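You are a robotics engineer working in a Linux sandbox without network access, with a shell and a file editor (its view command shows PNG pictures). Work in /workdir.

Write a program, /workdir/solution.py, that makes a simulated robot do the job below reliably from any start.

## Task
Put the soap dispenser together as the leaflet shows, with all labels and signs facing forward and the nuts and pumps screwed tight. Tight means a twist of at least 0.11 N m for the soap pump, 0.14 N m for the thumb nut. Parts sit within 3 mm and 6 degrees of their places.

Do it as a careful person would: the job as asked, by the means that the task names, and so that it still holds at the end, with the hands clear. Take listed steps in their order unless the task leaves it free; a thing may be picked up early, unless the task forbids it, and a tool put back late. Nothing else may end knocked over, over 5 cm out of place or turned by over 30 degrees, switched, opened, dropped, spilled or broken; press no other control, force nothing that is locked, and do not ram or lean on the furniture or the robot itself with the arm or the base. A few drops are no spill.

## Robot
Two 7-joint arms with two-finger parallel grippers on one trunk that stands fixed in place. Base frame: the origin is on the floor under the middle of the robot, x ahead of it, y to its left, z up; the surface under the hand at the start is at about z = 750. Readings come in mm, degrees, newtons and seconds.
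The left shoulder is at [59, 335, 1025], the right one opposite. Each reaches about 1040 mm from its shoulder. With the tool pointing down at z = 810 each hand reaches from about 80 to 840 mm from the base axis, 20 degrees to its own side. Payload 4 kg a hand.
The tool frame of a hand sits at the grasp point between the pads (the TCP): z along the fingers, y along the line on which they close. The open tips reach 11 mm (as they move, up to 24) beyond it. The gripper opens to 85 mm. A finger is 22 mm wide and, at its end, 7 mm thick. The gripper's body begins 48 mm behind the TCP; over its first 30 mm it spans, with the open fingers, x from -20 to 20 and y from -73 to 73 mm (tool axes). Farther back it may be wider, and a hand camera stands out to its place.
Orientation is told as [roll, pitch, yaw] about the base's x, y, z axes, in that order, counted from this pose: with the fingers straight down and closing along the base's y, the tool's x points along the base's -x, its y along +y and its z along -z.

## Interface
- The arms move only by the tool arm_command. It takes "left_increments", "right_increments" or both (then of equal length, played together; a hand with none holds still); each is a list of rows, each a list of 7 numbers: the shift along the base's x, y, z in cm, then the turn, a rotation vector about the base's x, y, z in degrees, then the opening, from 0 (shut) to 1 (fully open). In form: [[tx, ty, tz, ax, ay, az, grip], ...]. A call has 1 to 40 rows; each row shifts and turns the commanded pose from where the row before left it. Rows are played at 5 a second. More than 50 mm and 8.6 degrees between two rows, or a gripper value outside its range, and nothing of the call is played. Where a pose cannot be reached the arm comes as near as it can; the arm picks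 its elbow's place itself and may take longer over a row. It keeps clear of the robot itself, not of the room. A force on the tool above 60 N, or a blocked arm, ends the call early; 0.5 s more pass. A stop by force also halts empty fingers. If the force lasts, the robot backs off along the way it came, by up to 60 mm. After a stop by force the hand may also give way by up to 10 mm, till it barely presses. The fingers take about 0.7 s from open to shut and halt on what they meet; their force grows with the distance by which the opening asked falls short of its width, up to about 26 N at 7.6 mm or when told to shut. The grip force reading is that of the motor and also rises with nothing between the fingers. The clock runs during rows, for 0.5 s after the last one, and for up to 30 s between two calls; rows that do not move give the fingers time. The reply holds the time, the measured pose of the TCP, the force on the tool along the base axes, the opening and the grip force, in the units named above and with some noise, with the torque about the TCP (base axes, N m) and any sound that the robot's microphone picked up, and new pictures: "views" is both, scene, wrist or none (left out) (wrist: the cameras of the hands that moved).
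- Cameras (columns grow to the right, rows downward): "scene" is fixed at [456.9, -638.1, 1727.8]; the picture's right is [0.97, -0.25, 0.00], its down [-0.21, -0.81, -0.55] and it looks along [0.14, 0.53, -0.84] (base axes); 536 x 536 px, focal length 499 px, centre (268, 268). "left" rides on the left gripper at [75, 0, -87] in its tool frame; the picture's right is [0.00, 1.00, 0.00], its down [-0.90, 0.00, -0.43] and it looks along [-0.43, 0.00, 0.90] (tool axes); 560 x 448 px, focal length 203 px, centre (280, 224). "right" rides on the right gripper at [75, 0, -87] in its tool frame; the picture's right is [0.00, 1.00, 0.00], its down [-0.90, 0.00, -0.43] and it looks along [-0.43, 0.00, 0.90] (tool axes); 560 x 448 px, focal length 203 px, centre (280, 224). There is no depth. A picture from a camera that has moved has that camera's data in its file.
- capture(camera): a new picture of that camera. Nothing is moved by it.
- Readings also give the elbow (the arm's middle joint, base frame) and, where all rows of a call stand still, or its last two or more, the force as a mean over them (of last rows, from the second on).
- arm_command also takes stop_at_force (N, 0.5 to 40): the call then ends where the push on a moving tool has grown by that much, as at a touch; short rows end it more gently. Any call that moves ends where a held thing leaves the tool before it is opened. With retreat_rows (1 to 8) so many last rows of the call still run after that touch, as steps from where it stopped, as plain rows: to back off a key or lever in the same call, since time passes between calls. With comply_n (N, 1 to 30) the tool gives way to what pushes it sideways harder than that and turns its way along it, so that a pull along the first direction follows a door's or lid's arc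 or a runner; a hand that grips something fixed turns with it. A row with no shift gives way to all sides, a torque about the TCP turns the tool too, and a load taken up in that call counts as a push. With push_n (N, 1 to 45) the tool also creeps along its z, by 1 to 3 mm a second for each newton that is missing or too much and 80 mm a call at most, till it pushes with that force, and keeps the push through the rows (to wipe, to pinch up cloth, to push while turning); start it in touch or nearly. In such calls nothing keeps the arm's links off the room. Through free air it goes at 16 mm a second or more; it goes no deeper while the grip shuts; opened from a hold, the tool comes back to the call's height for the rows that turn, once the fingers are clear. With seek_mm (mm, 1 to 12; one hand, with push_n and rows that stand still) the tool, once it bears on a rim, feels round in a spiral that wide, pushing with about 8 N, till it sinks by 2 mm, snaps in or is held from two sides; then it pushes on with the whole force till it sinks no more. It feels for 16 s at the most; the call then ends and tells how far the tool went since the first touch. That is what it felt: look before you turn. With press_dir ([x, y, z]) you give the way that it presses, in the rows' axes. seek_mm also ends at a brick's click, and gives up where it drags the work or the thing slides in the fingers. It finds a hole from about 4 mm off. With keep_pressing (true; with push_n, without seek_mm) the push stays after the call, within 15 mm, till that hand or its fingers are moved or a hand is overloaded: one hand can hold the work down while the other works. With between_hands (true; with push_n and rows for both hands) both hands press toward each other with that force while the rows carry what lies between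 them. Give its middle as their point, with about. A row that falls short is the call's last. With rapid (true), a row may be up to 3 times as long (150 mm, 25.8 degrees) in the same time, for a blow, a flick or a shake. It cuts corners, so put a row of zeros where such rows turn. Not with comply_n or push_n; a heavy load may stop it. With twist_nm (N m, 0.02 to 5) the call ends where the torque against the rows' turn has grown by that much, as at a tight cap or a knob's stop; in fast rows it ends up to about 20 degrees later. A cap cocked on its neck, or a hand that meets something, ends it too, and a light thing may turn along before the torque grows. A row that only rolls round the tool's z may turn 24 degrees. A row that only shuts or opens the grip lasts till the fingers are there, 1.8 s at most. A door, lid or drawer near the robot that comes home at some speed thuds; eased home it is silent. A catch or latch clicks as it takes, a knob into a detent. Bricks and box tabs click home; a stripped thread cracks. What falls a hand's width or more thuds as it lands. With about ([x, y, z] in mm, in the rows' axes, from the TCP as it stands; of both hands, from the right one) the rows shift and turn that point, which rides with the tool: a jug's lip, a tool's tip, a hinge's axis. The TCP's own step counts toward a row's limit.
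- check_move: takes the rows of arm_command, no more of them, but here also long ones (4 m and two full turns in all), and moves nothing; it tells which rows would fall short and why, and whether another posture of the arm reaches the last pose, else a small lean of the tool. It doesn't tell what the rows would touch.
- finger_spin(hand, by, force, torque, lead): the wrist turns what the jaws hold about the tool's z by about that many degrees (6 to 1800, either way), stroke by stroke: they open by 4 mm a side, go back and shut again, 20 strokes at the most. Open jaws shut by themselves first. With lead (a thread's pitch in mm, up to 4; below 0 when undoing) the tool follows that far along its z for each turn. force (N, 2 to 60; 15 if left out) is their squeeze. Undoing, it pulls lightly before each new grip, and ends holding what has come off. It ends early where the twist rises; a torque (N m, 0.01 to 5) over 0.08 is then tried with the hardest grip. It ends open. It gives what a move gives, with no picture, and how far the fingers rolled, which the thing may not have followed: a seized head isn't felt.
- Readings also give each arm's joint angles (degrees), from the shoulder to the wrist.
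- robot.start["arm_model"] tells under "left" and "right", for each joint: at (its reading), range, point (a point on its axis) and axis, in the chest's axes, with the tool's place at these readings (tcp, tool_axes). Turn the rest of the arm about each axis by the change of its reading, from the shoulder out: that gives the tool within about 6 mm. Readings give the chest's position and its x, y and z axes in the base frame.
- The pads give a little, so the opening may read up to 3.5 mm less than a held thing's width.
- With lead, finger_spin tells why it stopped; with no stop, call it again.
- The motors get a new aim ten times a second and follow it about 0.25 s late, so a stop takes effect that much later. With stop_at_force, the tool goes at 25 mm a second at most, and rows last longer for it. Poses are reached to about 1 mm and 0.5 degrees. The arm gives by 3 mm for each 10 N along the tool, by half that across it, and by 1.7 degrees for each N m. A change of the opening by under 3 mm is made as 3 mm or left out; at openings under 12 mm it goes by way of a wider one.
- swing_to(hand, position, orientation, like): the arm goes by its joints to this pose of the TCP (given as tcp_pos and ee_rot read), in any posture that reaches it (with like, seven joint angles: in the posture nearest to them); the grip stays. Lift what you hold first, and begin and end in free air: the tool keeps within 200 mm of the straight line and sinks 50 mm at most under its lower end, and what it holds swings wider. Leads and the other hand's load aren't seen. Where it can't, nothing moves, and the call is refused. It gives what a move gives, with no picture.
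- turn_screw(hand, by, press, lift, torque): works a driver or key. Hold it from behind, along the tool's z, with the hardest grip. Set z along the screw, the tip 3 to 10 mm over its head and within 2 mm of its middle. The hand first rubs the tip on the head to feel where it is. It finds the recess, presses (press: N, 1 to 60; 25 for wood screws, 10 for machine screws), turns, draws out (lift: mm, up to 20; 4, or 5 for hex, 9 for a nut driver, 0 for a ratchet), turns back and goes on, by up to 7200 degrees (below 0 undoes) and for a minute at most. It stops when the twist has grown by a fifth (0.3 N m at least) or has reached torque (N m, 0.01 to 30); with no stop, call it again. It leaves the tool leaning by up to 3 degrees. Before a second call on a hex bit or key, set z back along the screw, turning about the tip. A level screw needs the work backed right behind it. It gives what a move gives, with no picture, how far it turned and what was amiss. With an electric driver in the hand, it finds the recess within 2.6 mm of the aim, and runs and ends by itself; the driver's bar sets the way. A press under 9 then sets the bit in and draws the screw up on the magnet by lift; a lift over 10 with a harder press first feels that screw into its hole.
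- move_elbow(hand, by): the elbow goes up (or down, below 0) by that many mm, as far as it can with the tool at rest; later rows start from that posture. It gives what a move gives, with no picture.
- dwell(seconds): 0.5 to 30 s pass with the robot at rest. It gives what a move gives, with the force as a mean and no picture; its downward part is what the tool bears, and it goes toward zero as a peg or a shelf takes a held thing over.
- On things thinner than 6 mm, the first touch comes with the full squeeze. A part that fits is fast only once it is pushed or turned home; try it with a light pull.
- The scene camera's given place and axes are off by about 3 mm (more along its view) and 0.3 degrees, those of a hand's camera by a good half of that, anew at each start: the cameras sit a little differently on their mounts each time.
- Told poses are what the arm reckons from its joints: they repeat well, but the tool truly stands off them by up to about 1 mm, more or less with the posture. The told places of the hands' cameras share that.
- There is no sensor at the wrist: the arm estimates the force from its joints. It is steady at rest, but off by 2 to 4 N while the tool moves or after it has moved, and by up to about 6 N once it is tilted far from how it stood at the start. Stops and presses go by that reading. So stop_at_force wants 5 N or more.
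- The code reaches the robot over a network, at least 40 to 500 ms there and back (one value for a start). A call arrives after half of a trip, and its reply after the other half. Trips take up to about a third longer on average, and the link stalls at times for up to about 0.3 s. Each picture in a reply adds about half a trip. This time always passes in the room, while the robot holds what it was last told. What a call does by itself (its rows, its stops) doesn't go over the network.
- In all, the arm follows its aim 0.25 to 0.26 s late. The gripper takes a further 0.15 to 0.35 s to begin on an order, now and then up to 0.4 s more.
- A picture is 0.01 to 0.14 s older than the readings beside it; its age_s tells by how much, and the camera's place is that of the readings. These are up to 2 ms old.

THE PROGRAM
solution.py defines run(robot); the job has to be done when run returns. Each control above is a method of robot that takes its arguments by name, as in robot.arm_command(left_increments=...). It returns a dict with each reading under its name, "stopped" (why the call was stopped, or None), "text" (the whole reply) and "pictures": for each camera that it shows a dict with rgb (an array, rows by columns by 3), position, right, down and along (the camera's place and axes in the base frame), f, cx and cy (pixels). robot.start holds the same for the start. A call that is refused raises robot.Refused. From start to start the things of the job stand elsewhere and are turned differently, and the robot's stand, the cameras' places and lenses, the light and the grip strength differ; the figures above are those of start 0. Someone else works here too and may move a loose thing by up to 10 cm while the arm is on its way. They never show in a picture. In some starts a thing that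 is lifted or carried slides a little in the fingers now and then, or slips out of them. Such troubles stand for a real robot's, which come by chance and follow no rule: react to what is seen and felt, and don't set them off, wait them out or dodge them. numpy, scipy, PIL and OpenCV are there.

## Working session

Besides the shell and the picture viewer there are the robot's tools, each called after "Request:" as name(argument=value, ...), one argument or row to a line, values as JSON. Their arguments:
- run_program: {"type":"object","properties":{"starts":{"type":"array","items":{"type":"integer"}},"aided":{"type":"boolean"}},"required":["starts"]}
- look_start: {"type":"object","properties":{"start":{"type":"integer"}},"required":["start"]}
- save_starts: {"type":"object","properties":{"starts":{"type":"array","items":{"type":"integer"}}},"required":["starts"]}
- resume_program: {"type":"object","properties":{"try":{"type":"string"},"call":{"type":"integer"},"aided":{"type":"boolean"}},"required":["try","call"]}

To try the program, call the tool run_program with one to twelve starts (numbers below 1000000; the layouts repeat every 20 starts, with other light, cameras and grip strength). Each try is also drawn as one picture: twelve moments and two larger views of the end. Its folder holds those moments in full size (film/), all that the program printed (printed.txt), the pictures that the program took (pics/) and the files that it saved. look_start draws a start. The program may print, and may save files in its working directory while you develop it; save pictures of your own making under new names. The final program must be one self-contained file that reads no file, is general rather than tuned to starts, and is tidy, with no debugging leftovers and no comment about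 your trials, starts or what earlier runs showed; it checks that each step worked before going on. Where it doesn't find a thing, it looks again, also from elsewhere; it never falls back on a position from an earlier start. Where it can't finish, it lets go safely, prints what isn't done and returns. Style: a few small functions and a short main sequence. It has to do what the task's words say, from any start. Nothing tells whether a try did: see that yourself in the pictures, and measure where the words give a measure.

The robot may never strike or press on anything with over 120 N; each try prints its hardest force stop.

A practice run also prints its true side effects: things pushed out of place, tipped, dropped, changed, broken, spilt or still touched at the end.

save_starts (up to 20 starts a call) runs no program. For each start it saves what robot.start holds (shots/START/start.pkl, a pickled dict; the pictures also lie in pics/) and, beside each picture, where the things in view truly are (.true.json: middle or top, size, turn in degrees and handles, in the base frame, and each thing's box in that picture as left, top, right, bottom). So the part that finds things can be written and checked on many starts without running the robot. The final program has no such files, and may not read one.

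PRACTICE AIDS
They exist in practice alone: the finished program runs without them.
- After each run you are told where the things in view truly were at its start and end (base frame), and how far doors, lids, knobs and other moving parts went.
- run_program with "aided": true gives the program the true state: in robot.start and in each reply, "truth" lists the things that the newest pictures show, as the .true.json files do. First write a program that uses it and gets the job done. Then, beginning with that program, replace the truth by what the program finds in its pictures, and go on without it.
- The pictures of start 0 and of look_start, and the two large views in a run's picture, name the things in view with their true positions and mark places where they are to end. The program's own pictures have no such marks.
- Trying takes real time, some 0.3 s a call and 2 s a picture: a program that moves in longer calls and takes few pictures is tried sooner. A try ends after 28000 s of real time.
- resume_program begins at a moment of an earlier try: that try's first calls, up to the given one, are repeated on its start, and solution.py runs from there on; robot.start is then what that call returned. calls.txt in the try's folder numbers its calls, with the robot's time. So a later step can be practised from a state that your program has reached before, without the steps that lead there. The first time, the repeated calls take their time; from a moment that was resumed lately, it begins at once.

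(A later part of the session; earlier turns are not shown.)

View /workdir/tmp/s0.png

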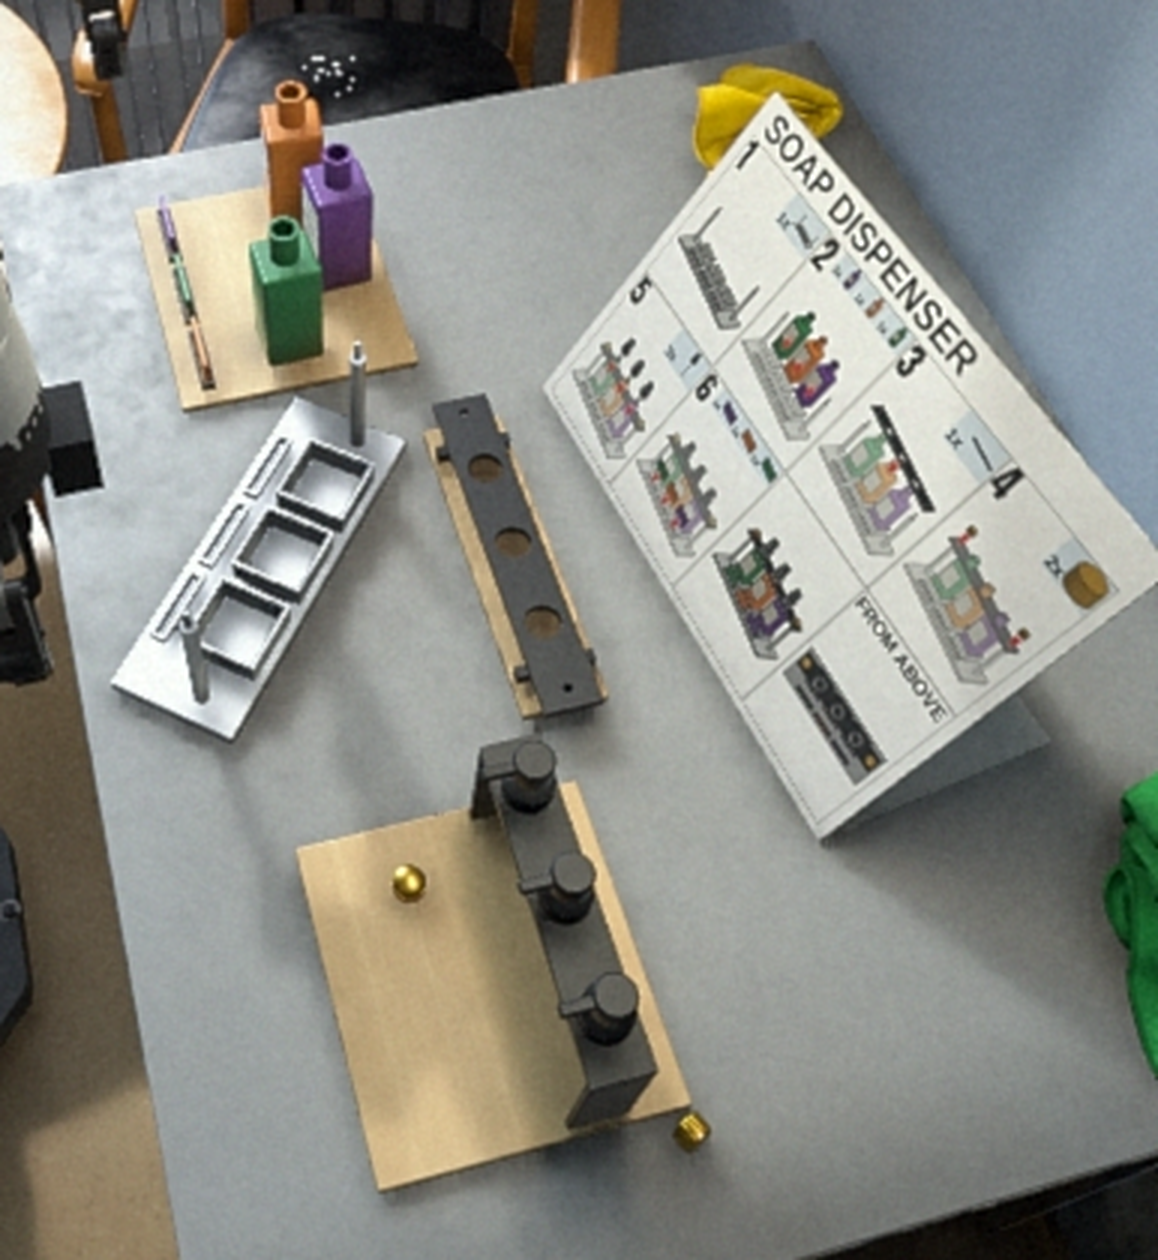

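View /workdir/tmp/scenes0.png

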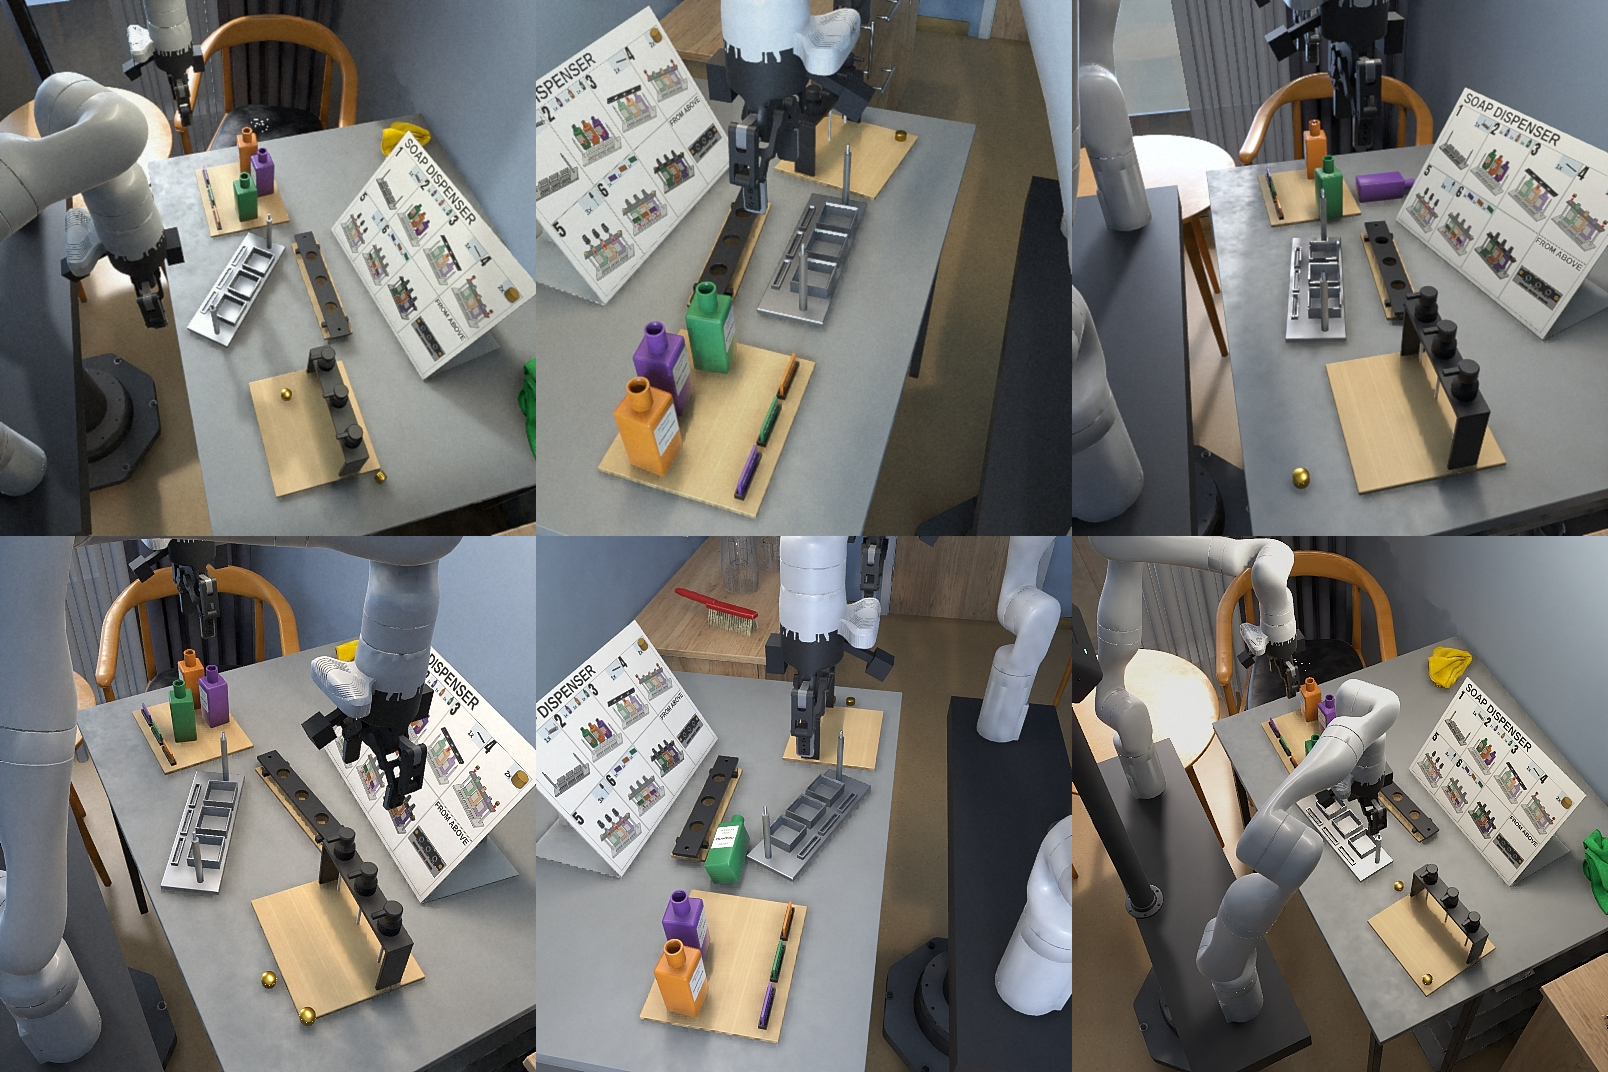

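View /workdir/tmp/scenes6.png

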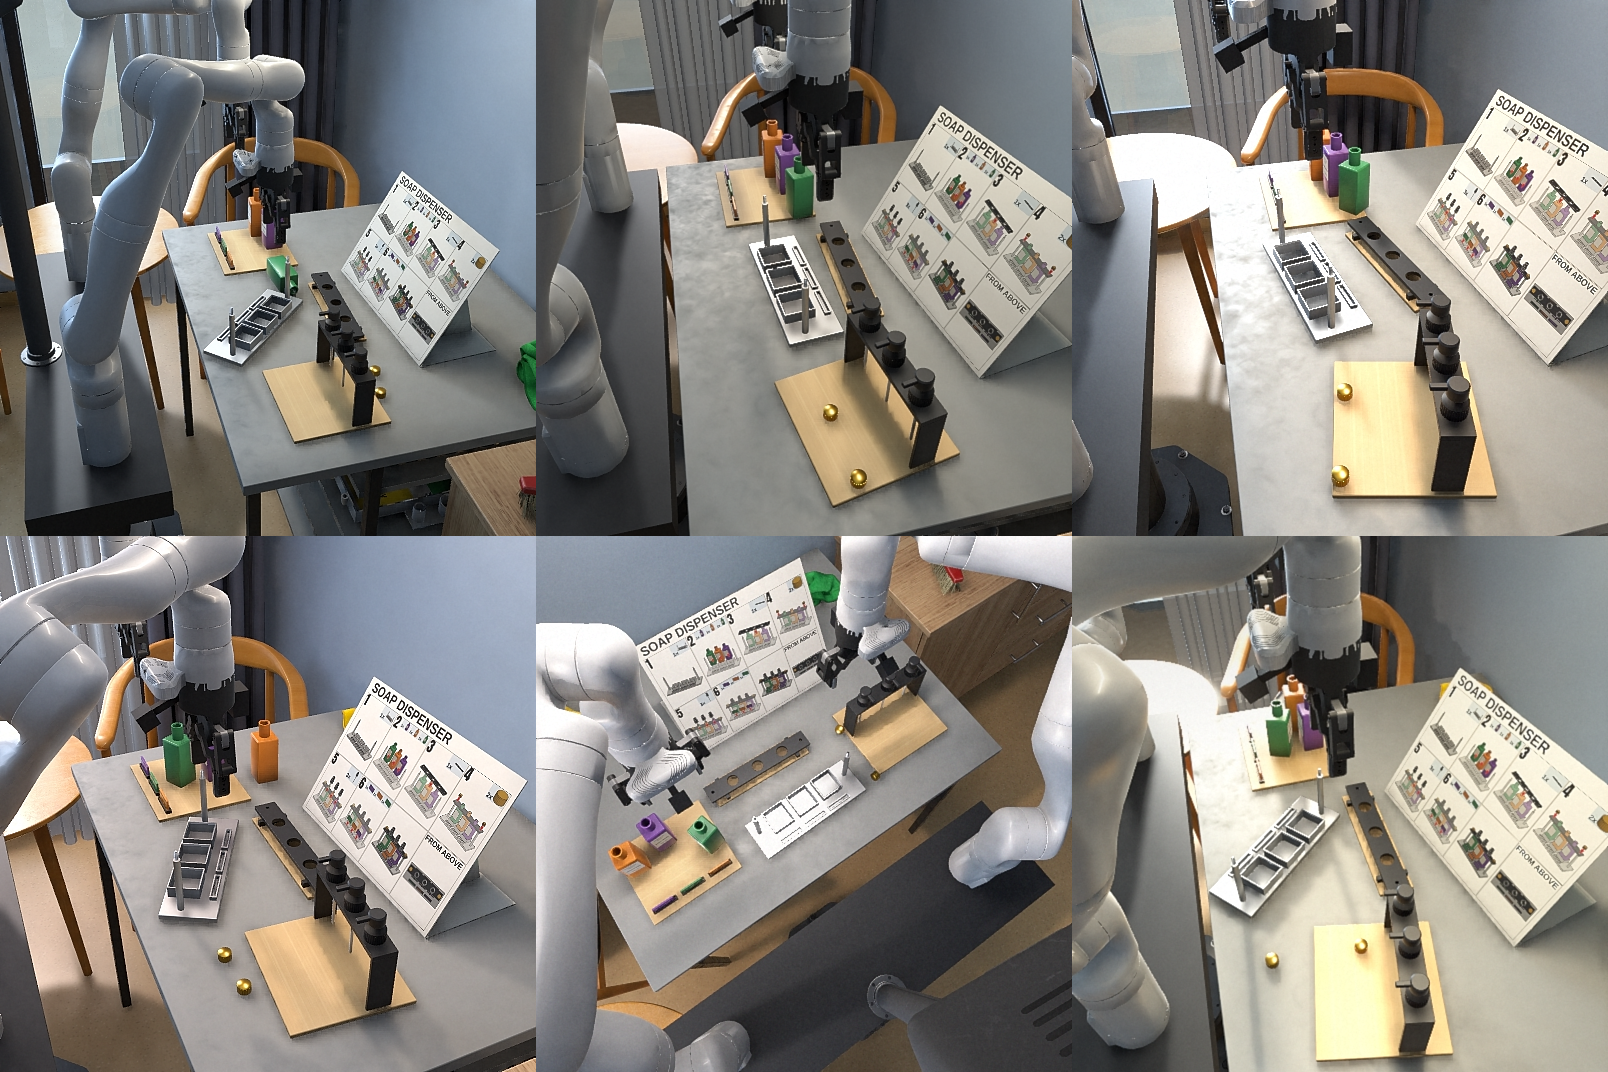

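View /workdir/tmp/scenes12.png

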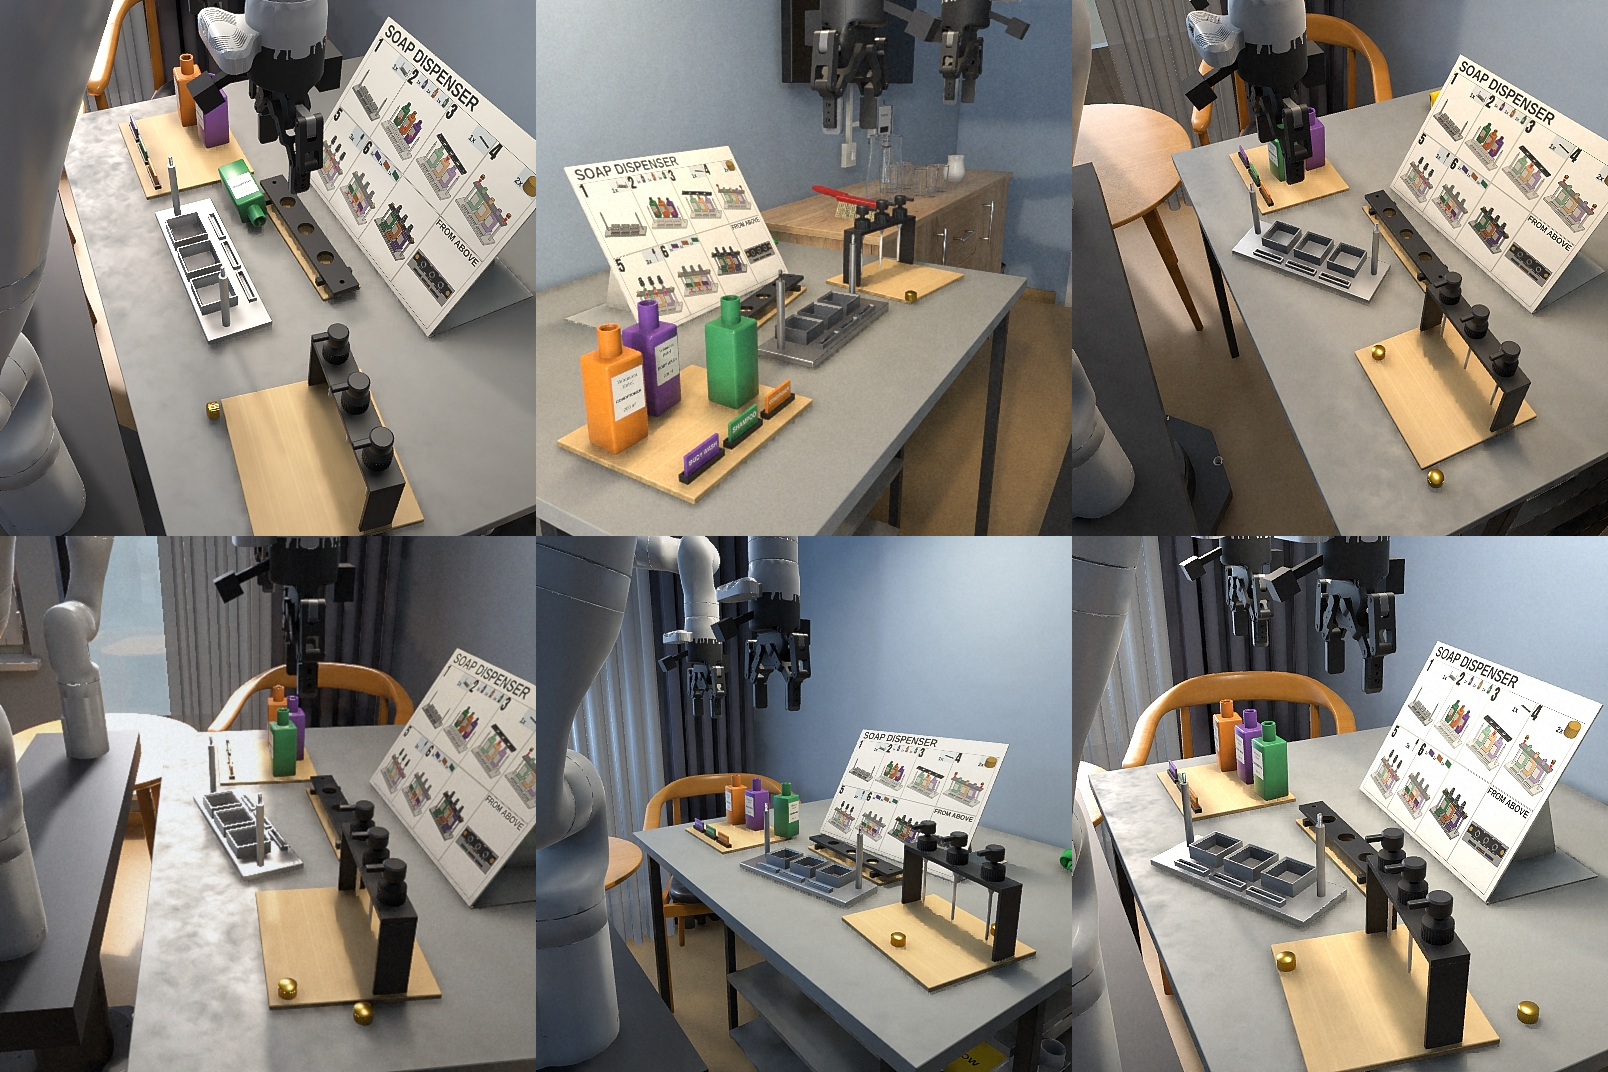

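```bash
cd /workdir; cat > tmp/tab.py <<'E'
import json,pickle,collections
T=collections.defaultdict(list)
for s in range(20):
    seen={}
    for c in ('scene','left','right'):
        for t in json.load(open(f'shots/{s}/pics/000_{c}.true.json'))['things']:
            seen[(t['name'],tuple(t['centre']))]=t
    for (n,c),t in sorted(seen.items()):
        T[n].append(f"{s}:{[int(v) for v in c]} y{t['yaw']:.0f}"+(f" t{t['tilt']}" if t['tilt'] else '')+''.join(f' {k}={v}' for k,v in t.items() if k not in('name','centre','size','yaw','tilt','foot_top_z','box')))
for n,l in T.items():
    print(n); print('  '+'; '.join(l))
for s in range(20):
    st=pickle.load(open(f'shots/{s}/start.pkl','rb'))
    print(s,st['left_tcp_pos'],st['left_ee_rot'],st['right_tcp_pos'],st['right_ee_rot'],st['chest position'],st['chest axes'][0],[ (c,p['f'],p['rgb'].shape[:2]) for c,p in st['pictures'].items()], st['pictures']['scene']['position'])
E
python3 tmp/tab.py
```

```text
body wash refill
  0:[665, 220, 825] y-87; 1:[562, 209, 825] y-86; 2:[632, 275, 774] y-18 t90; 3:[515, 220, 825] y-87; 4:[565, 370, 825] y-87; 5:[565, 270, 825] y-87; 6:[565, 320, 825] y-87; 7:[465, 270, 825] y-87; 8:[565, 270, 825] y-87; 9:[615, 170, 825] y-87; 10:[515, 220, 825] y-87; 11:[465, 220, 825] y-87; 12:[465, 270, 825] y-87; 13:[615, 320, 825] y-87; 14:[615, 220, 825] y-87; 15:[514, 204, 825] y-87; 16:[615, 220, 825] y-87; 17:[465, 320, 825] y-87; 18:[565, 370, 825] y-87; 19:[565, 320, 825] y-87
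body wash sign
  0:[530, 292, 772] y-90; 1:[426, 279, 772] y-89; 2:[380, 392, 772] y-90; 3:[380, 292, 772] y-90; 4:[430, 442, 772] y-90; 5:[430, 342, 772] y-90; 6:[430, 392, 772] y-90; 7:[330, 342, 772] y-90; 8:[430, 342, 772] y-90; 9:[480, 242, 772] y-90; 10:[380, 292, 772] y-90; 11:[330, 292, 772] y-90; 12:[330, 342, 772] y-90; 13:[480, 392, 772] y-90; 14:[480, 292, 772] y-90; 15:[379, 277, 772] y-90; 16:[480, 292, 772] y-90; 17:[330, 392, 772] y-90; 18:[430, 442, 772] y-90; 19:[430, 392, 772] y-90
conditioner refill
  0:[645, 298, 825] y-95; 1:[541, 287, 825] y-94; 2:[495, 398, 825] y-95; 3:[495, 298, 825] y-95; 4:[545, 448, 825] y-95; 5:[545, 348, 825] y-95; 6:[545, 398, 825] y-95; 7:[445, 348, 825] y-95; 8:[545, 348, 825] y-95; 9:[717, 132, 817] y87; 10:[495, 298, 825] y-95; 11:[445, 298, 825] y-95; 12:[445, 348, 825] y-95; 13:[595, 398, 825] y-95; 14:[595, 298, 825] y-95; 15:[494, 282, 825] y-95; 16:[595, 298, 825] y-95; 17:[445, 398, 825] y-95; 18:[545, 448, 825] y-95; 19:[545, 398, 825] y-95
conditioner sign
  0:[530, 148, 772] y-90; 1:[428, 135, 772] y-89; 2:[380, 248, 772] y-90; 3:[380, 148, 772] y-90; 4:[430, 298, 772] y-90; 5:[430, 198, 772] y-90; 6:[430, 248, 772] y-90; 7:[330, 198, 772] y-90; 8:[430, 198, 772] y-90; 9:[480, 98, 772] y-90; 10:[380, 148, 772] y-90; 11:[330, 148, 772] y-90; 12:[330, 198, 772] y-90; 13:[480, 248, 772] y-90; 14:[480, 148, 772] y-90; 15:[379, 133, 772] y-90; 16:[480, 148, 772] y-90; 17:[330, 248, 772] y-90; 18:[430, 298, 772] y-90; 19:[430, 248, 772] y-90
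dispenser stand
  0:[540, -50, 817] y-131; 1:[470, -117, 817] y92; 2:[407, -11, 817] y-103; 3:[377, -69, 817] y-123; 4:[430, 54, 817] y-112; 5:[449, -37, 817] y-81; 6:[427, -35, 817] y-135; 7:[406, -63, 817] y96; 8:[453, -29, 817] y100; 9:[488, -113, 817] y61; 10:[388, -97, 817] y-89; 11:[330, -76, 817] y-138; 12:[360, -35, 817] y91; 13:[558, -24, 817] y-88; 14:[494, -58, 817] y-51; 15:[386, -96, 817] y105; 16:[529, -120, 817] y-78; 17:[333, -16, 817] y-61; 18:[441, 35, 817] y-118; 19:[469, -6, 817] y-88
lock plate
  0:[720, -95, 774] y-90; 1:[600, -83, 774] y-83; 2:[549, -4, 774] y-96; 3:[565, -89, 774] y-87; 4:[634, 59, 774] y-90; 5:[616, -18, 774] y-80; 6:[628, -21, 774] y-92; 7:[520, -45, 774] y-90; 8:[605, -13, 774] y-77; 9:[660, -141, 774] y-90; 10:[539, -58, 774] y-91; 11:[520, -95, 774] y-90; 12:[526, -33, 774] y-87; 13:[702, -47, 774] y-81; 14:[682, -92, 774] y-90; 15:[557, -78, 774] y-88; 16:[664, -110, 774] y-93; 17:[501, -7, 774] y-90; 18:[612, 63, 774] y-90; 19:[597, -8, 774] y-82
pump board
  0:[608, -389, 809] y-90; 1:[501, -409, 809] y-99; 2:[474, -320, 809] y-92; 3:[470, -372, 809] y-96; 4:[426, -231, 809] y-90; 5:[504, -380, 809] y-82; 6:[500, -307, 809] y-89; 7:[450, -370, 809] y-80; 8:[518, -356, 809] y-103; 9:[585, -423, 809] y-95; 10:[455, -405, 809] y-90; 11:[431, -383, 809] y-103; 12:[388, -395, 809] y-96; 13:[566, -332, 809] y-99; 14:[575, -396, 809] y-90; 15:[489, -394, 809] y-91; 16:[558, -425, 809] y-99; 17:[385, -314, 809] y-101; 18:[491, -285, 809] y-102; 19:[489, -342, 809] y-103
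refill board
  0:[605, 220, 758] y-90; 1:[502, 208, 758] y-89; 2:[455, 320, 758] y-90; 3:[455, 220, 758] y-90; 4:[505, 370, 758] y-90; 5:[505, 270, 758] y-90; 6:[505, 320, 758] y-90; 7:[405, 270, 758] y-90; 9:[555, 170, 758] y-90; 11:[405, 220, 758] y-90; 12:[405, 270, 758] y-90; 13:[555, 320, 758] y-90; 14:[555, 220, 758] y-90; 15:[454, 204, 758] y-90; 16:[555, 220, 758] y-90; 17:[405, 320, 758] y-90; 18:[505, 370, 758] y-90; 19:[505, 320, 758] y-90
shampoo refill
  0:[605, 151, 825] y-177; 1:[533, 130, 825] y-83; 2:[484, 214, 825] y97; 3:[435, 199, 825] y74; 4:[560, 166, 779] y-177 t90; 5:[474, 162, 825] y81; 6:[543, 128, 774] y178 t90; 7:[471, 170, 825] y-169; 8:[585, 193, 825] y130; 9:[541, 178, 825] y117; 10:[447, 132, 825] y-164; 11:[392, 215, 825] y68; 12:[461, 76, 778] y-179 t90; 13:[542, 256, 825] y-1; 14:[545, 210, 825] y-81; 15:[484, 126, 825] y-84; 16:[646, 125, 825] y18; 17:[470, 237, 825] y-84; 18:[490, 289, 825] y110; 19:[604, 243, 825] y53
shampoo sign
  0:[530, 220, 772] y-90; 1:[427, 207, 772] y-89; 2:[380, 320, 772] y-90; 3:[380, 220, 772] y-90; 4:[430, 370, 772] y-90; 5:[430, 270, 772] y-90; 6:[430, 320, 772] y-90; 7:[330, 270, 772] y-90; 8:[430, 270, 772] y-90; 9:[480, 170, 772] y-90; 10:[380, 220, 772] y-90; 11:[330, 220, 772] y-90; 12:[330, 270, 772] y-90; 13:[480, 320, 772] y-90; 14:[480, 220, 772] y-90; 15:[379, 205, 772] y-90; 16:[480, 220, 772] y-90; 17:[330, 320, 772] y-90; 18:[430, 370, 772] y-90; 19:[430, 320, 772] y-90
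soap pump
  0:[639, -459, 842] y-90; 0:[640, -389, 842] y-90; 0:[640, -319, 842] y-90; 1:[522, -483, 842] y-99; 1:[533, -414, 842] y-99; 1:[543, -345, 842] y-99; 2:[504, -391, 842] y-92; 2:[506, -321, 842] y-92; 2:[509, -251, 842] y-92; 3:[495, -445, 842] y-96; 3:[501, -375, 842] y-96; 3:[508, -306, 842] y-96; 4:[457, -301, 842] y-90; 4:[458, -231, 842] y-90; 4:[459, -161, 842] y-90; 5:[526, -306, 842] y-82; 5:[536, -375, 842] y-82; 5:[546, -445, 842] y-82; 6:[531, -237, 842] y-89; 6:[532, -307, 842] y-89; 6:[533, -377, 842] y-89; 7:[469, -295, 842] y-80; 7:[482, -364, 842] y-80; 7:[494, -433, 842] y-80; 8:[533, -432, 842] y-103; 8:[549, -364, 842] y-103; 8:[565, -295, 842] y-103; 9:[611, -495, 842] y-95; 9:[617, -425, 842] y-95; 9:[622, -355, 842] y-95; 10:[487, -475, 842] y-90; 10:[487, -405, 842] y-90; 10:[487, -335, 842] y-90; 11:[447, -459, 842] y-103; 11:[462, -390, 842] y-103; 11:[477, -322, 842] y-103; 12:[412, -468, 842] y-96; 12:[420, -398, 842] y-96; 12:[427, -329, 842] y-96; 13:[586, -407, 842] y-99; 13:[597, -337, 842] y-99; 13:[609, -268, 842] y-99; 14:[607, -466, 842] y-90; 14:[607, -396, 842] y-90; 14:[608, -326, 842] y-90; 15:[520, -464, 842] y-91; 15:[521, -394, 842] y-91; 15:[522, -324, 842] y-91; 16:[579, -499, 842] y-99; 16:[590, -430, 842] y-99; 16:[600, -361, 842] y-99; 17:[404, -389, 842] y-101; 17:[417, -320, 842] y-101; 17:[430, -252, 842] y-101; 18:[508, -360, 842] y-102; 18:[523, -292, 842] y-102; 18:[537, -223, 842] y-102; 19:[504, -418, 842] y-103; 19:[520, -349, 842] y-103; 19:[536, -281, 842] y-103
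thumb nut
  0:[575, -324, 765] y157; 0:[700, -515, 761] y26 t86; 1:[417, -482, 765] y130; 2:[305, -388, 757] y-42; 2:[565, -267, 765] y-155; 3:[346, -393, 757] y-119; 3:[369, -470, 765] y-142; 4:[408, -369, 757] y0; 4:[456, -370, 757] y76; 5:[440, -473, 765] y37; 5:[500, -238, 757] y-119; 6:[614, -331, 757] y27; 6:[631, -262, 757] y38; 7:[404, -360, 765] y137; 7:[414, -470, 765] y156; 8:[410, -421, 765] y3; 8:[447, -294, 765] y-6; 9:[447, -340, 757] y10; 9:[450, -414, 757] y-53; 10:[357, -281, 761] y-173 t86; 10:[510, -285, 762] y179 t27; 11:[276, -298, 757] y-115; 11:[423, -316, 765] y-93; 12:[285, -289, 761] y-94 t86; 12:[485, -240, 757] y-132; 13:[488, -216, 765] y167; 13:[664, -348, 765] y45; 14:[485, -525, 757] y-119; 14:[509, -309, 765] y-163; 15:[410, -485, 765] y139; 15:[490, -523, 757] y172; 16:[489, -419, 765] y-175; 16:[636, -488, 765] y-92; 17:[310, -236, 765] y171; 17:[514, -421, 757] y123; 18:[406, -365, 765] y53; 18:[593, -278, 765] y-2; 19:[480, -269, 765] y17
dispenser leaflet
  1:[808, -133, 883] y-95; 3:[755, -184, 883] y-98; 10:[751, -161, 883] y-90; 19:[820, -76, 883] y-106
plate rest
  1:[600, -83, 760] y-83; 2:[549, -4, 760] y-96; 4:[634, 59, 760] y-90; 5:[616, -18, 760] y-80; 6:[628, -21, 760] y-92; 7:[520, -45, 760] y-90; 8:[605, -13, 760] y-77; 9:[660, -141, 760] y-90; 10:[539, -58, 760] y-91; 11:[520, -95, 760] y-90; 12:[526, -33, 760] y-87; 15:[557, -78, 760] y-88; 17:[501, -7, 760] y-90; 18:[612, 63, 760] y-90; 19:[597, -8, 760] y-82
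0 [497.0, 220.2, 1055.1] [0.0, 0.0, 0.0] [389.5, -245.4, 1108.3] [0.0, -0.1, 0.0] [0.1, 0.0, 1024.8] [1.0, 0.0004, 0.0] [('scene', 498.6, (536, 536)), ('right', 202.9, (448, 560)), ('left', 202.9, (448, 560))] [ 456.9 -638.1 1727.8]
1 [442.7, 123.1, 1076.9] [0.0, 0.0, 0.0] [467.5, -277.2, 1057.4] [0.0, 0.0, 0.0] [0.0, -0.2, 1024.8] [1.0, 0.0004, 0.0] [('scene', 679.5, (536, 536)), ('right', 202.9, (448, 560)), ('left', 202.9, (448, 560))] [ 228.3  651.5 1478.8]
2 [463.3, 284.1, 1084.0] [-0.2, 0.0, 0.1] [428.9, -165.7, 1129.4] [0.0, 0.0, 0.1] [0.1, 0.1, 1025.0] [1.0, 0.0004, 0.0] [('scene', 551.2, (536, 536)), ('right', 202.9, (448, 560)), ('left', 202.9, (448, 560))] [ 257.  -787.3 1400.5]
3 [450.8, 91.8, 1079.6] [0.0, 0.0, 0.0] [504.8, -351.6, 1070.2] [0.0, 0.1, 0.1] [0.1, -0.0, 1025.0] [1.0, 0.0004, 0.0] [('scene', 578.7, (536, 536)), ('right', 202.9, (448, 560)), ('left', 202.9, (448, 560))] [ 161.6 -762.  1553.1]
4 [409.4, 210.4, 1084.0] [0.1, -0.1, 0.0] [363.7, -95.8, 1138.3] [0.1, -0.1, 0.0] [-0.2, 0.1, 1024.8] [1.0, 0.0, 0.0] [('scene', 563.8, (536, 536)), ('right', 202.9, (448, 560)), ('left', 202.9, (448, 560))] [ 313.3  811.7 1515.9]
5 [415.0, 197.7, 1086.4] [0.0, -0.1, -0.1] [405.2, -217.9, 1095.7] [0.0, 0.0, 0.0] [0.0, -0.1, 1024.9] [1.0, 0.0004, 0.0] [('scene', 736.3, (536, 536)), ('right', 202.9, (448, 560)), ('left', 202.9, (448, 560))] [  -4.5 -947.2 2299.3]
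6 [430.3, 161.2, 1138.1] [0.0, 0.0, 0.0] [443.3, -119.3, 1051.6] [0.0, 0.1, 0.0] [-0.0, 0.1, 1024.8] [1.0, 0.0004, 0.0] [('scene', 736.3, (536, 536)), ('right', 202.9, (448, 560)), ('left', 202.9, (448, 560))] [   85.3 -1391.4  1748.6]
7 [428.1, 167.2, 1065.1] [0.0, 0.0, 0.0] [416.6, -195.5, 1075.4] [-0.1, -0.1, 0.0] [0.0, 0.0, 1024.9] [1.0, 0.0, 0.0] [('scene', 554.3, (536, 536)), ('right', 202.9, (448, 560)), ('left', 202.9, (448, 560))] [ 257.7 -827.8 1463.1]
8 [352.9, 132.4, 1155.5] [0.0, -0.1, 0.2] [426.5, -171.7, 1103.9] [0.0, 0.0, 0.0] [-0.0, -0.2, 1024.9] [1.0, 0.0004, 0.0] [('scene', 568.2, (536, 536)), ('right', 202.9, (448, 560)), ('left', 202.9, (448, 560))] [ 317.4 -811.5 1397. ]
9 [448.8, 98.7, 1081.4] [-0.1, 0.0, -0.1] [447.4, -308.9, 1079.7] [-0.2, -0.1, -0.1] [-0.1, 0.1, 1024.7] [1.0, 0.0004, 0.0] [('scene', 736.3, (536, 536)), ('right', 202.9, (448, 560)), ('left', 202.9, (448, 560))] [  177.2 -1131.9  1609.7]
10 [443.2, 123.9, 1130.2] [0.0, -0.2, 0.2] [475.8, -262.4, 1074.1] [0.1, 0.0, -0.1] [-0.0, -0.1, 1024.7] [1.0, 0.0004, 0.0] [('scene', 460.8, (536, 536)), ('right', 202.9, (448, 560)), ('left', 202.9, (448, 560))] [ 101.8   98.5 1805. ]
11 [367.3, 80.7, 1150.3] [0.0, 0.0, 0.0] [392.6, -239.2, 1147.0] [0.1, -0.1, 0.1] [0.1, 0.2, 1024.7] [1.0, 0.0004, 0.0] [('scene', 526.7, (536, 536)), ('right', 202.9, (448, 560)), ('left', 202.9, (448, 560))] [ 278.9 -722.  1561.4]
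12 [433.4, 153.2, 1061.7] [0.0, -0.1, -0.2] [411.0, -206.1, 1084.3] [0.0, 0.0, 0.0] [-0.0, -0.1, 1024.8] [1.0, 0.0004, 0.0] [('scene', 674.7, (536, 536)), ('right', 202.9, (448, 560)), ('left', 202.9, (448, 560))] [ 187.9 -743.1 1545.4]
13 [429.9, 163.3, 1099.1] [-0.1, 0.2, 0.0] [416.1, -196.2, 1121.9] [0.1, -0.1, 0.0] [0.1, 0.1, 1024.9] [1.0, 0.0, 0.0] [('scene', 618.5, (536, 536)), ('right', 202.9, (448, 560)), ('left', 202.9, (448, 560))] [ 101.   818.8 1141.3]
14 [501.1, 209.2, 1053.9] [-0.1, 0.1, 0.0] [398.3, -228.9, 1135.8] [0.0, -0.1, 0.2] [0.1, -0.1, 1024.7] [1.0, 0.0004, 0.0] [('scene', 571.7, (536, 536)), ('right', 202.9, (448, 560)), ('left', 202.9, (448, 560))] [ 220.8 -776.7 1532.4]
15 [448.0, 105.7, 1132.5] [0.0, 0.0, 0.1] [444.6, -312.6, 1080.3] [0.0, 0.0, 0.0] [-0.2, 0.2, 1024.9] [1.0, 0.0004, 0.0] [('scene', 594.0, (536, 536)), ('right', 202.9, (448, 560)), ('left', 202.9, (448, 560))] [ 335.4 -984.5 1267.2]
16 [442.5, 124.7, 1075.8] [0.0, 0.0, -0.1] [395.7, -235.0, 1108.0] [-0.2, -0.3, 0.1] [0.1, 0.0, 1024.8] [1.0, 0.0004, 0.0] [('scene', 482.5, (536, 536)), ('right', 202.9, (448, 560)), ('left', 202.9, (448, 560))] [   3.1 -863.4 1133.4]
17 [425.3, 174.8, 1062.1] [0.0, 0.0, 0.0] [424.5, -176.6, 1081.3] [0.0, 0.0, 0.1] [0.0, -0.2, 1024.9] [1.0, 0.0004, 0.0] [('scene', 704.5, (536, 536)), ('right', 202.9, (448, 560)), ('left', 202.9, (448, 560))] [  79.  -866.8 1276.2]
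18 [416.1, 195.1, 1070.6] [0.0, 0.0, 0.0] [425.0, -173.9, 1147.0] [0.1, 0.0, 0.0] [-0.0, 0.0, 1024.8] [1.0, 0.0004, 0.0] [('scene', 632.5, (536, 536)), ('right', 202.9, (448, 560)), ('left', 202.9, (448, 560))] [ 198.6 -593.8 1617.2]
19 [408.2, 211.0, 1113.6] [0.0, 0.0, 0.0] [497.9, -217.6, 1048.8] [0.0, 0.0, 0.1] [-0.1, 0.2, 1024.9] [1.0, 0.0004, 0.0] [('scene', 491.6, (536, 536)), ('right', 202.9, (448, 560)), ('left', 202.9, (448, 560))] [ -21.9 -308.8 1748.1]
```

Request:
look_start(
  start=13,
)

```text
time: 0.0
left_tcp_pos: [429.9, 163.3, 1099.1]
left_ee_rot: [-0.1, 0.2, 0.0]
left_ft_force: [0.0, 0.0, 0.0]
left_ft_torque: [0.0, 0.0, 0.0]
left_finger_gap: 85.3
left_grip_force: 0.1
left_joint angles: [-8.2, 17.8, -45.1, 80.9, 12.3, 86.5, 143.7]
left_elbow: [182.1, 355.0, 1427.0]
right_tcp_pos: [416.1, -196.2, 1121.9]
right_ee_rot: [0.1, -0.1, 0.0]
right_ft_force: [0.0, 0.0, 0.0]
right_ft_torque: [0.0, 0.0, 0.0]
right_finger_gap: 85.3
right_grip_force: 0.1
right_joint angles: [-24.8, 17.6, -62.6, 81.3, 15.6, 90.3, 143.4]
right_elbow: [166.9, -389.0, 1428.1]
chest position: [0.1, 0.1, 1024.9]
chest axes: [[1.0, 0.0, 0.0], [0.0, 1.0, 0.0], [0.0, 0.0, 1.0]]
pictures: runs/002_start13/pics/000_scene.png, runs/002_start13/pics/000_right.png, runs/002_start13/pics/000_left.png
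```

```bash
cd /workdir; cat > solution.py <<'E'
import numpy as np
from scipy.spatial.transform import Rotation as Rot
R0=np.diag([-1.,1,-1])
def pose(r,h):
    return np.array(r[h+'_tcp_pos']), Rot.from_euler('xyz',r[h+'_ee_rot'],degrees=True).as_matrix()@R0
class B:
    def __init__(s,robot): s.robot=robot; s.r=robot.start
    def go(s,h,p,R,g=1,views='wrist'):
        p0,Rr=pose(s.r,h)
        d=np.array(p)-p0; w=Rot.from_matrix(R@Rr.T).as_rotvec(degrees=True)
        n=int(max(np.linalg.norm(d)/40,np.linalg.norm(w)/7,0))+1
        rows=[[*(d/10/n),*(w/n),g]]*n+[[0]*6+[g]]
        s.r=s.robot.arm_command(**{h+'_increments':[[float(v) for v in r] for r in rows]},views=views)
        print(s.r['text'])
    def look(s,h,target,dist,yaw,elev):
        # camera at dist from target, looking along azimuth yaw, elev below horizon
        a=np.radians(yaw); e=np.radians(elev)
        al=np.array([np.cos(a)*np.cos(e),np.sin(a)*np.cos(e),-np.sin(e)])
        R=Rot.from_euler('yz',[-(64.4-elev),yaw],degrees=True).as_matrix()@R0
        c=np.array(target)-al*dist
        s.go(h,c-R@np.array([75,0,-87]),R)
def run(robot):
    b=B(robot)
    b.go('left',[450,330,1100],R0)
    b.look('right',[880,-180,900],330,0,35)
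    b.look('right',[880,-50,920],230,0,35)
    b.look('right',[880,-300,920],230,0,35)
    b.look('right',[880,-180,850],230,0,40)
    b.look('right',[640,-389,870],250,0,50)
    b.look('right',[640,-389,870],220,0,30)
    b.look('right',[540,-50,780],300,-41,64)
    b.look('right',[540,-50,780],280,-41,40)
    b.look('right',[720,-95,780],260,0,75)
    b.go('right',[400,-300,1100],R0)
    b.look('left',[530,220,770],190,0,50)
    b.look('left',[620,220,820],260,0,40)
E
```

```text
(no output)
```

View /workdir/runs/002_start13/pics/000_scene.png

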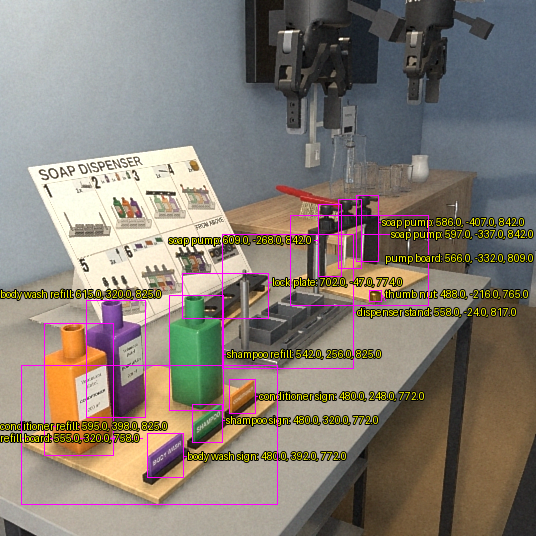

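Request:
run_program(
  starts=[0],
  aided=true,
)

```text
start 0: the program ran to its end; ended at 31 s after 13 calls; force stops 0; side effects: none; picture: runs/003_start0/film.png
truly, at the start (base frame, mm): dispenser stand middle [540.0, -50.0, 817.0], turned -131.0 degrees; shampoo refill middle [605.0, 151.0, 825.0], turned -177.0 degrees; shampoo sign middle [530.0, 220.0, 772.0], turned -90.0 degrees; conditioner refill middle [645.0, 298.0, 825.0], turned -95.0 degrees; conditioner sign middle [530.0, 148.0, 772.0], turned -90.0 degrees; body wash refill middle [665.0, 220.0, 825.0], turned -87.0 degrees; body wash sign middle [530.0, 292.0, 772.0], turned -90.0 degrees; lock plate middle [720.0, -95.0, 774.0], turned -90.0 degrees; soap pump middle [640.0, -319.0, 842.0], turned -90.0 degrees; soap pump middle [640.0, -389.0, 842.0], turned -90.0 degrees; soap pump middle [639.0, -459.0, 842.0], turned -90.0 degrees; thumb nut middle [700.0, -515.0, 761.0], turned 26.0 degrees; thumb nut middle [575.0, -324.0, 765.0], turned 157.0 degrees; refill board middle [605.0, 220.0, 758.0], turned -90.0 degrees; pump board middle [608.0, -389.0, 809.0], turned -90.0 degrees
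truly, at the end (base frame, mm): dispenser stand middle [540.0, -50.0, 817.0], turned -131.0 degrees; shampoo refill middle [605.0, 151.0, 825.0], turned -177.0 degrees; shampoo sign middle [530.0, 220.0, 772.0], turned -90.0 degrees; conditioner refill middle [645.0, 298.0, 825.0], turned -95.0 degrees; conditioner sign middle [530.0, 148.0, 772.0], turned -90.0 degrees; body wash refill middle [665.0, 220.0, 825.0], turned -87.0 degrees; body wash sign middle [530.0, 292.0, 772.0], turned -90.0 degrees; lock plate middle [720.0, -95.0, 774.0], turned -90.0 degrees; soap pump middle [640.0, -319.0, 842.0], turned -90.0 degrees; soap pump middle [640.0, -389.0, 842.0], turned -90.0 degrees; soap pump middle [639.0, -459.0, 842.0], turned -90.0 degrees; thumb nut middle [700.0, -515.0, 761.0], turned 26.0 degrees; thumb nut middle [575.0, -324.0, 765.0], turned 157.0 degrees; refill board middle [605.0, 220.0, 758.0], turned -90.0 degrees; pump board middle [608.0, -389.0, 809.0], turned -90.0 degrees; plate rest middle [720.0, -95.0, 760.0], turned -90.0 degrees
s far as the arm can: row 8 (row 8: joint 4 at its end (1 is at the shoulder); short by 33.0 mm and 6.0 degrees)
right joints allow a turn about the tool's z of: [320.0, -20.0]
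chest position: [0.1, 0.0, 1024.8]
chest axes: [[1.0, 0.0, 0.0], [0.0, 1.0, 0.0], [0.0, 0.0, 1.0]]
time: 27.2
left_tcp_pos: [449.5, 329.8, 1099.8]
left_ee_rot: [0.0, 0.0, 0.0]
left_ft_force: [-1.3, 0.9, 0.5]
left_ft_torque: [-0.13, -0.13, 0.03]
left_finger_gap: 85.2
left_grip_force: 0.0
left_joint angles: [-24.7, 12.9, -31.7, 84.0, 6.8, 85.0, 173.1]
left_elbow: [139.1, 374.0, 1436.1]
right_tcp_pos: [399.7, -300.6, 1100.6]
right_ee_rot: [0.0, 0.0, 0.1]
right_ft_force: [-0.3, 1.4, 2.3]
right_ft_torque: [-0.15, -0.12, -0.11]
right_finger_gap: 85.2
right_grip_force: 0.1
right_joint angles: [-55.7, 31.6, -98.6, 90.9, 31.3, 93.7, 138.0]
right_elbow: [170.9, -515.0, 1386.0]
right joints allow a turn about the tool's z of: [340.0, -60.0]
chest position: [0.1, 0.0, 1024.8]
chest axes: [[1.0, -0.0001, 0.0], [0.0001, 1.0, 0.0], [0.0, 0.0, 1.0]]
time: 29.4
left_tcp_pos: [501.5, 220.0, 850.3]
left_ee_rot: [0.0, -14.3, 0.1]
left_ft_force: [-0.3, -0.2, 0.5]
left_ft_torque: [0.0, 0.07, 0.05]
left_finger_gap: 85.2
left_grip_force: 0.0
left_joint angles: [1.6, 28.8, -20.5, 115.1, 32.2, 27.5, 133.9]
left_elbow: [260.8, 329.9, 1393.9]
right_tcp_pos: [400.2, -300.7, 1100.7]
right_ee_rot: [0.0, 0.0, 0.1]
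right_ft_force: [-0.5, 1.5, 2.4]
right_ft_torque: [-0.2, -0.14, -0.01]
right_finger_gap: 85.2
right_grip_force: 0.1
right_joint angles: [-55.6, 31.7, -98.5, 90.8, 31.4, 93.8, 138.0]
right_elbow: [170.9, -515.0, 1386.0]
left joints allow a turn about the tool's z of: [70.0, -360.0]
chest position: [0.1, 0.0, 1024.8]
chest axes: [[1.0, 0.0, 0.0], [0.0, 1.0, 0.0], [0.0, 0.0, 1.0]]
time: 30.9
left_tcp_pos: [526.0, 220.2, 939.2]
left_ee_rot: [0.3, -24.5, -0.2]
left_ft_force: [0.9, 1.0, 1.5]
left_ft_torque: [-0.14, 0.18, -0.01]
left_finger_gap: 85.2
left_grip_force: 0.0
left_joint angles: [0.4, 18.1, -22.3, 114.2, 32.4, 29.4, 134.1]
left_elbow: [189.0, 335.0, 1424.8]
right_tcp_pos: [400.2, -300.5, 1100.6]
right_ee_rot: [0.0, 0.0, 0.1]
right_ft_force: [-0.6, 2.2, 2.7]
right_ft_torque: [-0.34, -0.13, -0.04]
right_finger_gap: 85.2
right_grip_force: 0.1
right_joint angles: [-55.5, 31.7, -98.5, 90.8, 31.4, 93.8, 138.0]
right_elbow: [172.0, -515.0, 1385.8]
left joints allow a turn about the tool's z of: [70.0, -360.0]
chest position: [0.1, 0.0, 1024.8]
chest axes: [[1.0, 0.0, 0.0], [0.0, 1.0, 0.0], [0.0, 0.0, 1.0]]
```

```bash
cd /workdir; ls runs/003_start0 runs/003_start0/pics; cat runs/003_start0/calls.txt | cut -c1-200; grep -v "^left\|^chest\|^right_ft\|^right_f\|^right_g" runs/003_start0/printed.txt | head -80
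```

```text
runs/003_start0:
calls.txt
film
film.png
pics
printed.txt
solution.py

runs/003_start0/pics:
000_left.json
000_left.png
000_right.json
000_right.png
000_scene.json
000_scene.png
001_left.json
001_left.png
002_right.json
002_right.png
003_right.json
003_right.png
005_right.json
005_right.png
006_right.json
006_right.png
008_right.json
008_right.png
009_right.json
009_right.png
010_right.json
010_right.png
012_right.json
012_right.png
013_right.json
013_right.png
014_right.json
014_right.png
016_left.json
016_left.png
017_left.json
017_left.png
1 1.6 s arm_command
2 4.2 s arm_command
3 6.7 s arm_command
4 9.7 s arm_command
5 12.1 s arm_command
6 14.6 s arm_command
7 16.1 s arm_command
8 19.0 s arm_command
9 20.6 s arm_command
10 23.6 s arm_command
11 27.2 s arm_command
12 29.4 s arm_command
13 30.9 s arm_command
time: 1.6
right_tcp_pos: [389.5, -245.4, 1108.3]
right_ee_rot: [0.1, -0.1, 0.0]
right_joint angles: [-48.8, 21.1, -87.4, 89.8, 21.2, 89.1, 141.2]
right_elbow: [148.1, -447.0, 1420.1]
time: 4.2
right_tcp_pos: [717.8, -179.7, 1050.5]
right_ee_rot: [-0.1, -29.3, 0.0]
right_joint angles: [-11.3, 43.3, -59.5, 68.5, 57.5, 65.7, 132.6]
right_elbow: [336.9, -393.9, 1335.0]
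right joints allow a turn about the tool's z of: [360.0, -50.0]
time: 6.7
right_tcp_pos: [800.4, -51.5, 1013.8]
right_ee_rot: [-0.1, -29.4, 0.0]
right_joint angles: [13.4, 59.5, -51.2, 34.3, 61.6, 74.1, 138.8]
right_elbow: [411.9, -253.8, 1242.9]
right joints allow a turn about the tool's z of: [320.0, -30.0]
time: 9.7
right_tcp_pos: [799.4, -298.4, 1012.5]
right_ee_rot: [0.1, -29.5, 0.1]
right_joint angles: [-19.4, 52.8, -59.5, 57.7, 57.9, 63.0, 149.1]
right_elbow: [370.1, -448.1, 1284.1]
right joints allow a turn about the tool's z of: [360.0, -30.0]
time: 12.1
right_tcp_pos: [808.0, -180.3, 949.0]
right_ee_rot: [0.1, -24.5, -0.1]
right_joint angles: [-3.5, 60.3, -55.1, 48.0, 60.0, 67.8, 142.7]
right_elbow: [422.1, -360.1, 1238.0]
right joints allow a turn about the tool's z of: [350.0, -30.0]
time: 14.6
right_tcp_pos: [573.1, -389.8, 996.9]
right_ee_rot: [0.1, -14.3, -0.1]
right_joint angles: [-49.1, 39.0, -71.7, 90.1, 44.5, 65.8, 151.2]
right_elbow: [223.1, -533.0, 1356.1]
right joints allow a turn about the tool's z of: [360.0, -40.0]
time: 16.1
right_tcp_pos: [561.2, -388.9, 951.1]
right_ee_rot: [-0.6, -34.5, 0.4]
right_joint angles: [-60.3, 34.6, -72.5, 118.8, 76.5, 32.6, 119.8]
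right_elbow: [168.1, -538.0, 1373.8]
right joints allow a turn about the tool's z of: [360.0, -60.0]
time: 19.0
right_tcp_pos: [497.7, -12.8, 962.3]
right_ee_rot: [0.1, -0.3, -41.2]
right_joint angles: [8.4, 47.2, -58.9, 71.9, 39.8, 81.4, 74.9]
right_elbow: [363.1, -293.8, 1315.2]
right joints allow a turn about the tool's z of: [310.0, -110.0]
time: 20.6
right_tcp_pos: [457.0, 22.7, 912.0]
right_ee_rot: [0.0, -24.5, -40.9]
right_joint angles: [31.1, 46.6, -45.5, 81.5, 55.3, 80.7, 51.5]
right_elbow: [323.0, -180.1, 1317.1]
right joints allow a turn about the tool's z of: [310.0, -130.0]
time: 23.6
right_tcp_pos: [680.8, -81.4, 929.2]
right_ee_rot: [-1.2, 6.7, -5.1]
right_joint angles: [20.3, 73.4, -55.6, 2.7, 52.8, 111.5, 151.6]
right_elbow: [440.0, -198.0, 1149.9]
right hand out of reach, approached as far as the arm can: row 8 (row 8: joint 4 at its end (1 is at the shoulder); short by 33.0 mm and 6.0 degrees)
right joints allow a turn about the tool's z of: [320.0, -20.0]
time: 27.2
right_tcp_pos: [399.7, -300.6, 1100.6]
right_ee_rot: [0.0, 0.0, 0.1]
right_joint angles: [-55.7, 31.6, -98.6, 90.9, 31.3, 93.7, 138.0]
right_elbow: [170.9, -515.0, 1386.0]
right joints allow a turn about the tool's z of: [340.0, -60.0]
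time: 29.4
right_tcp_pos: [400.2, -300.7, 1100.7]
right_ee_rot: [0.0, 0.0, 0.1]
right_joint angles: [-55.6, 31.7, -98.5, 90.8, 31.4, 93.8, 138.0]
right_elbow: [170.9, -515.0, 1386.0]
time: 30.9
right_tcp_pos: [400.2, -300.5, 1100.6]
right_ee_rot: [0.0, 0.0, 0.1]
right_joint angles: [-55.5, 31.7, -98.5, 90.8, 31.4, 93.8, 138.0]
right_elbow: [172.0, -515.0, 1385.8]
```

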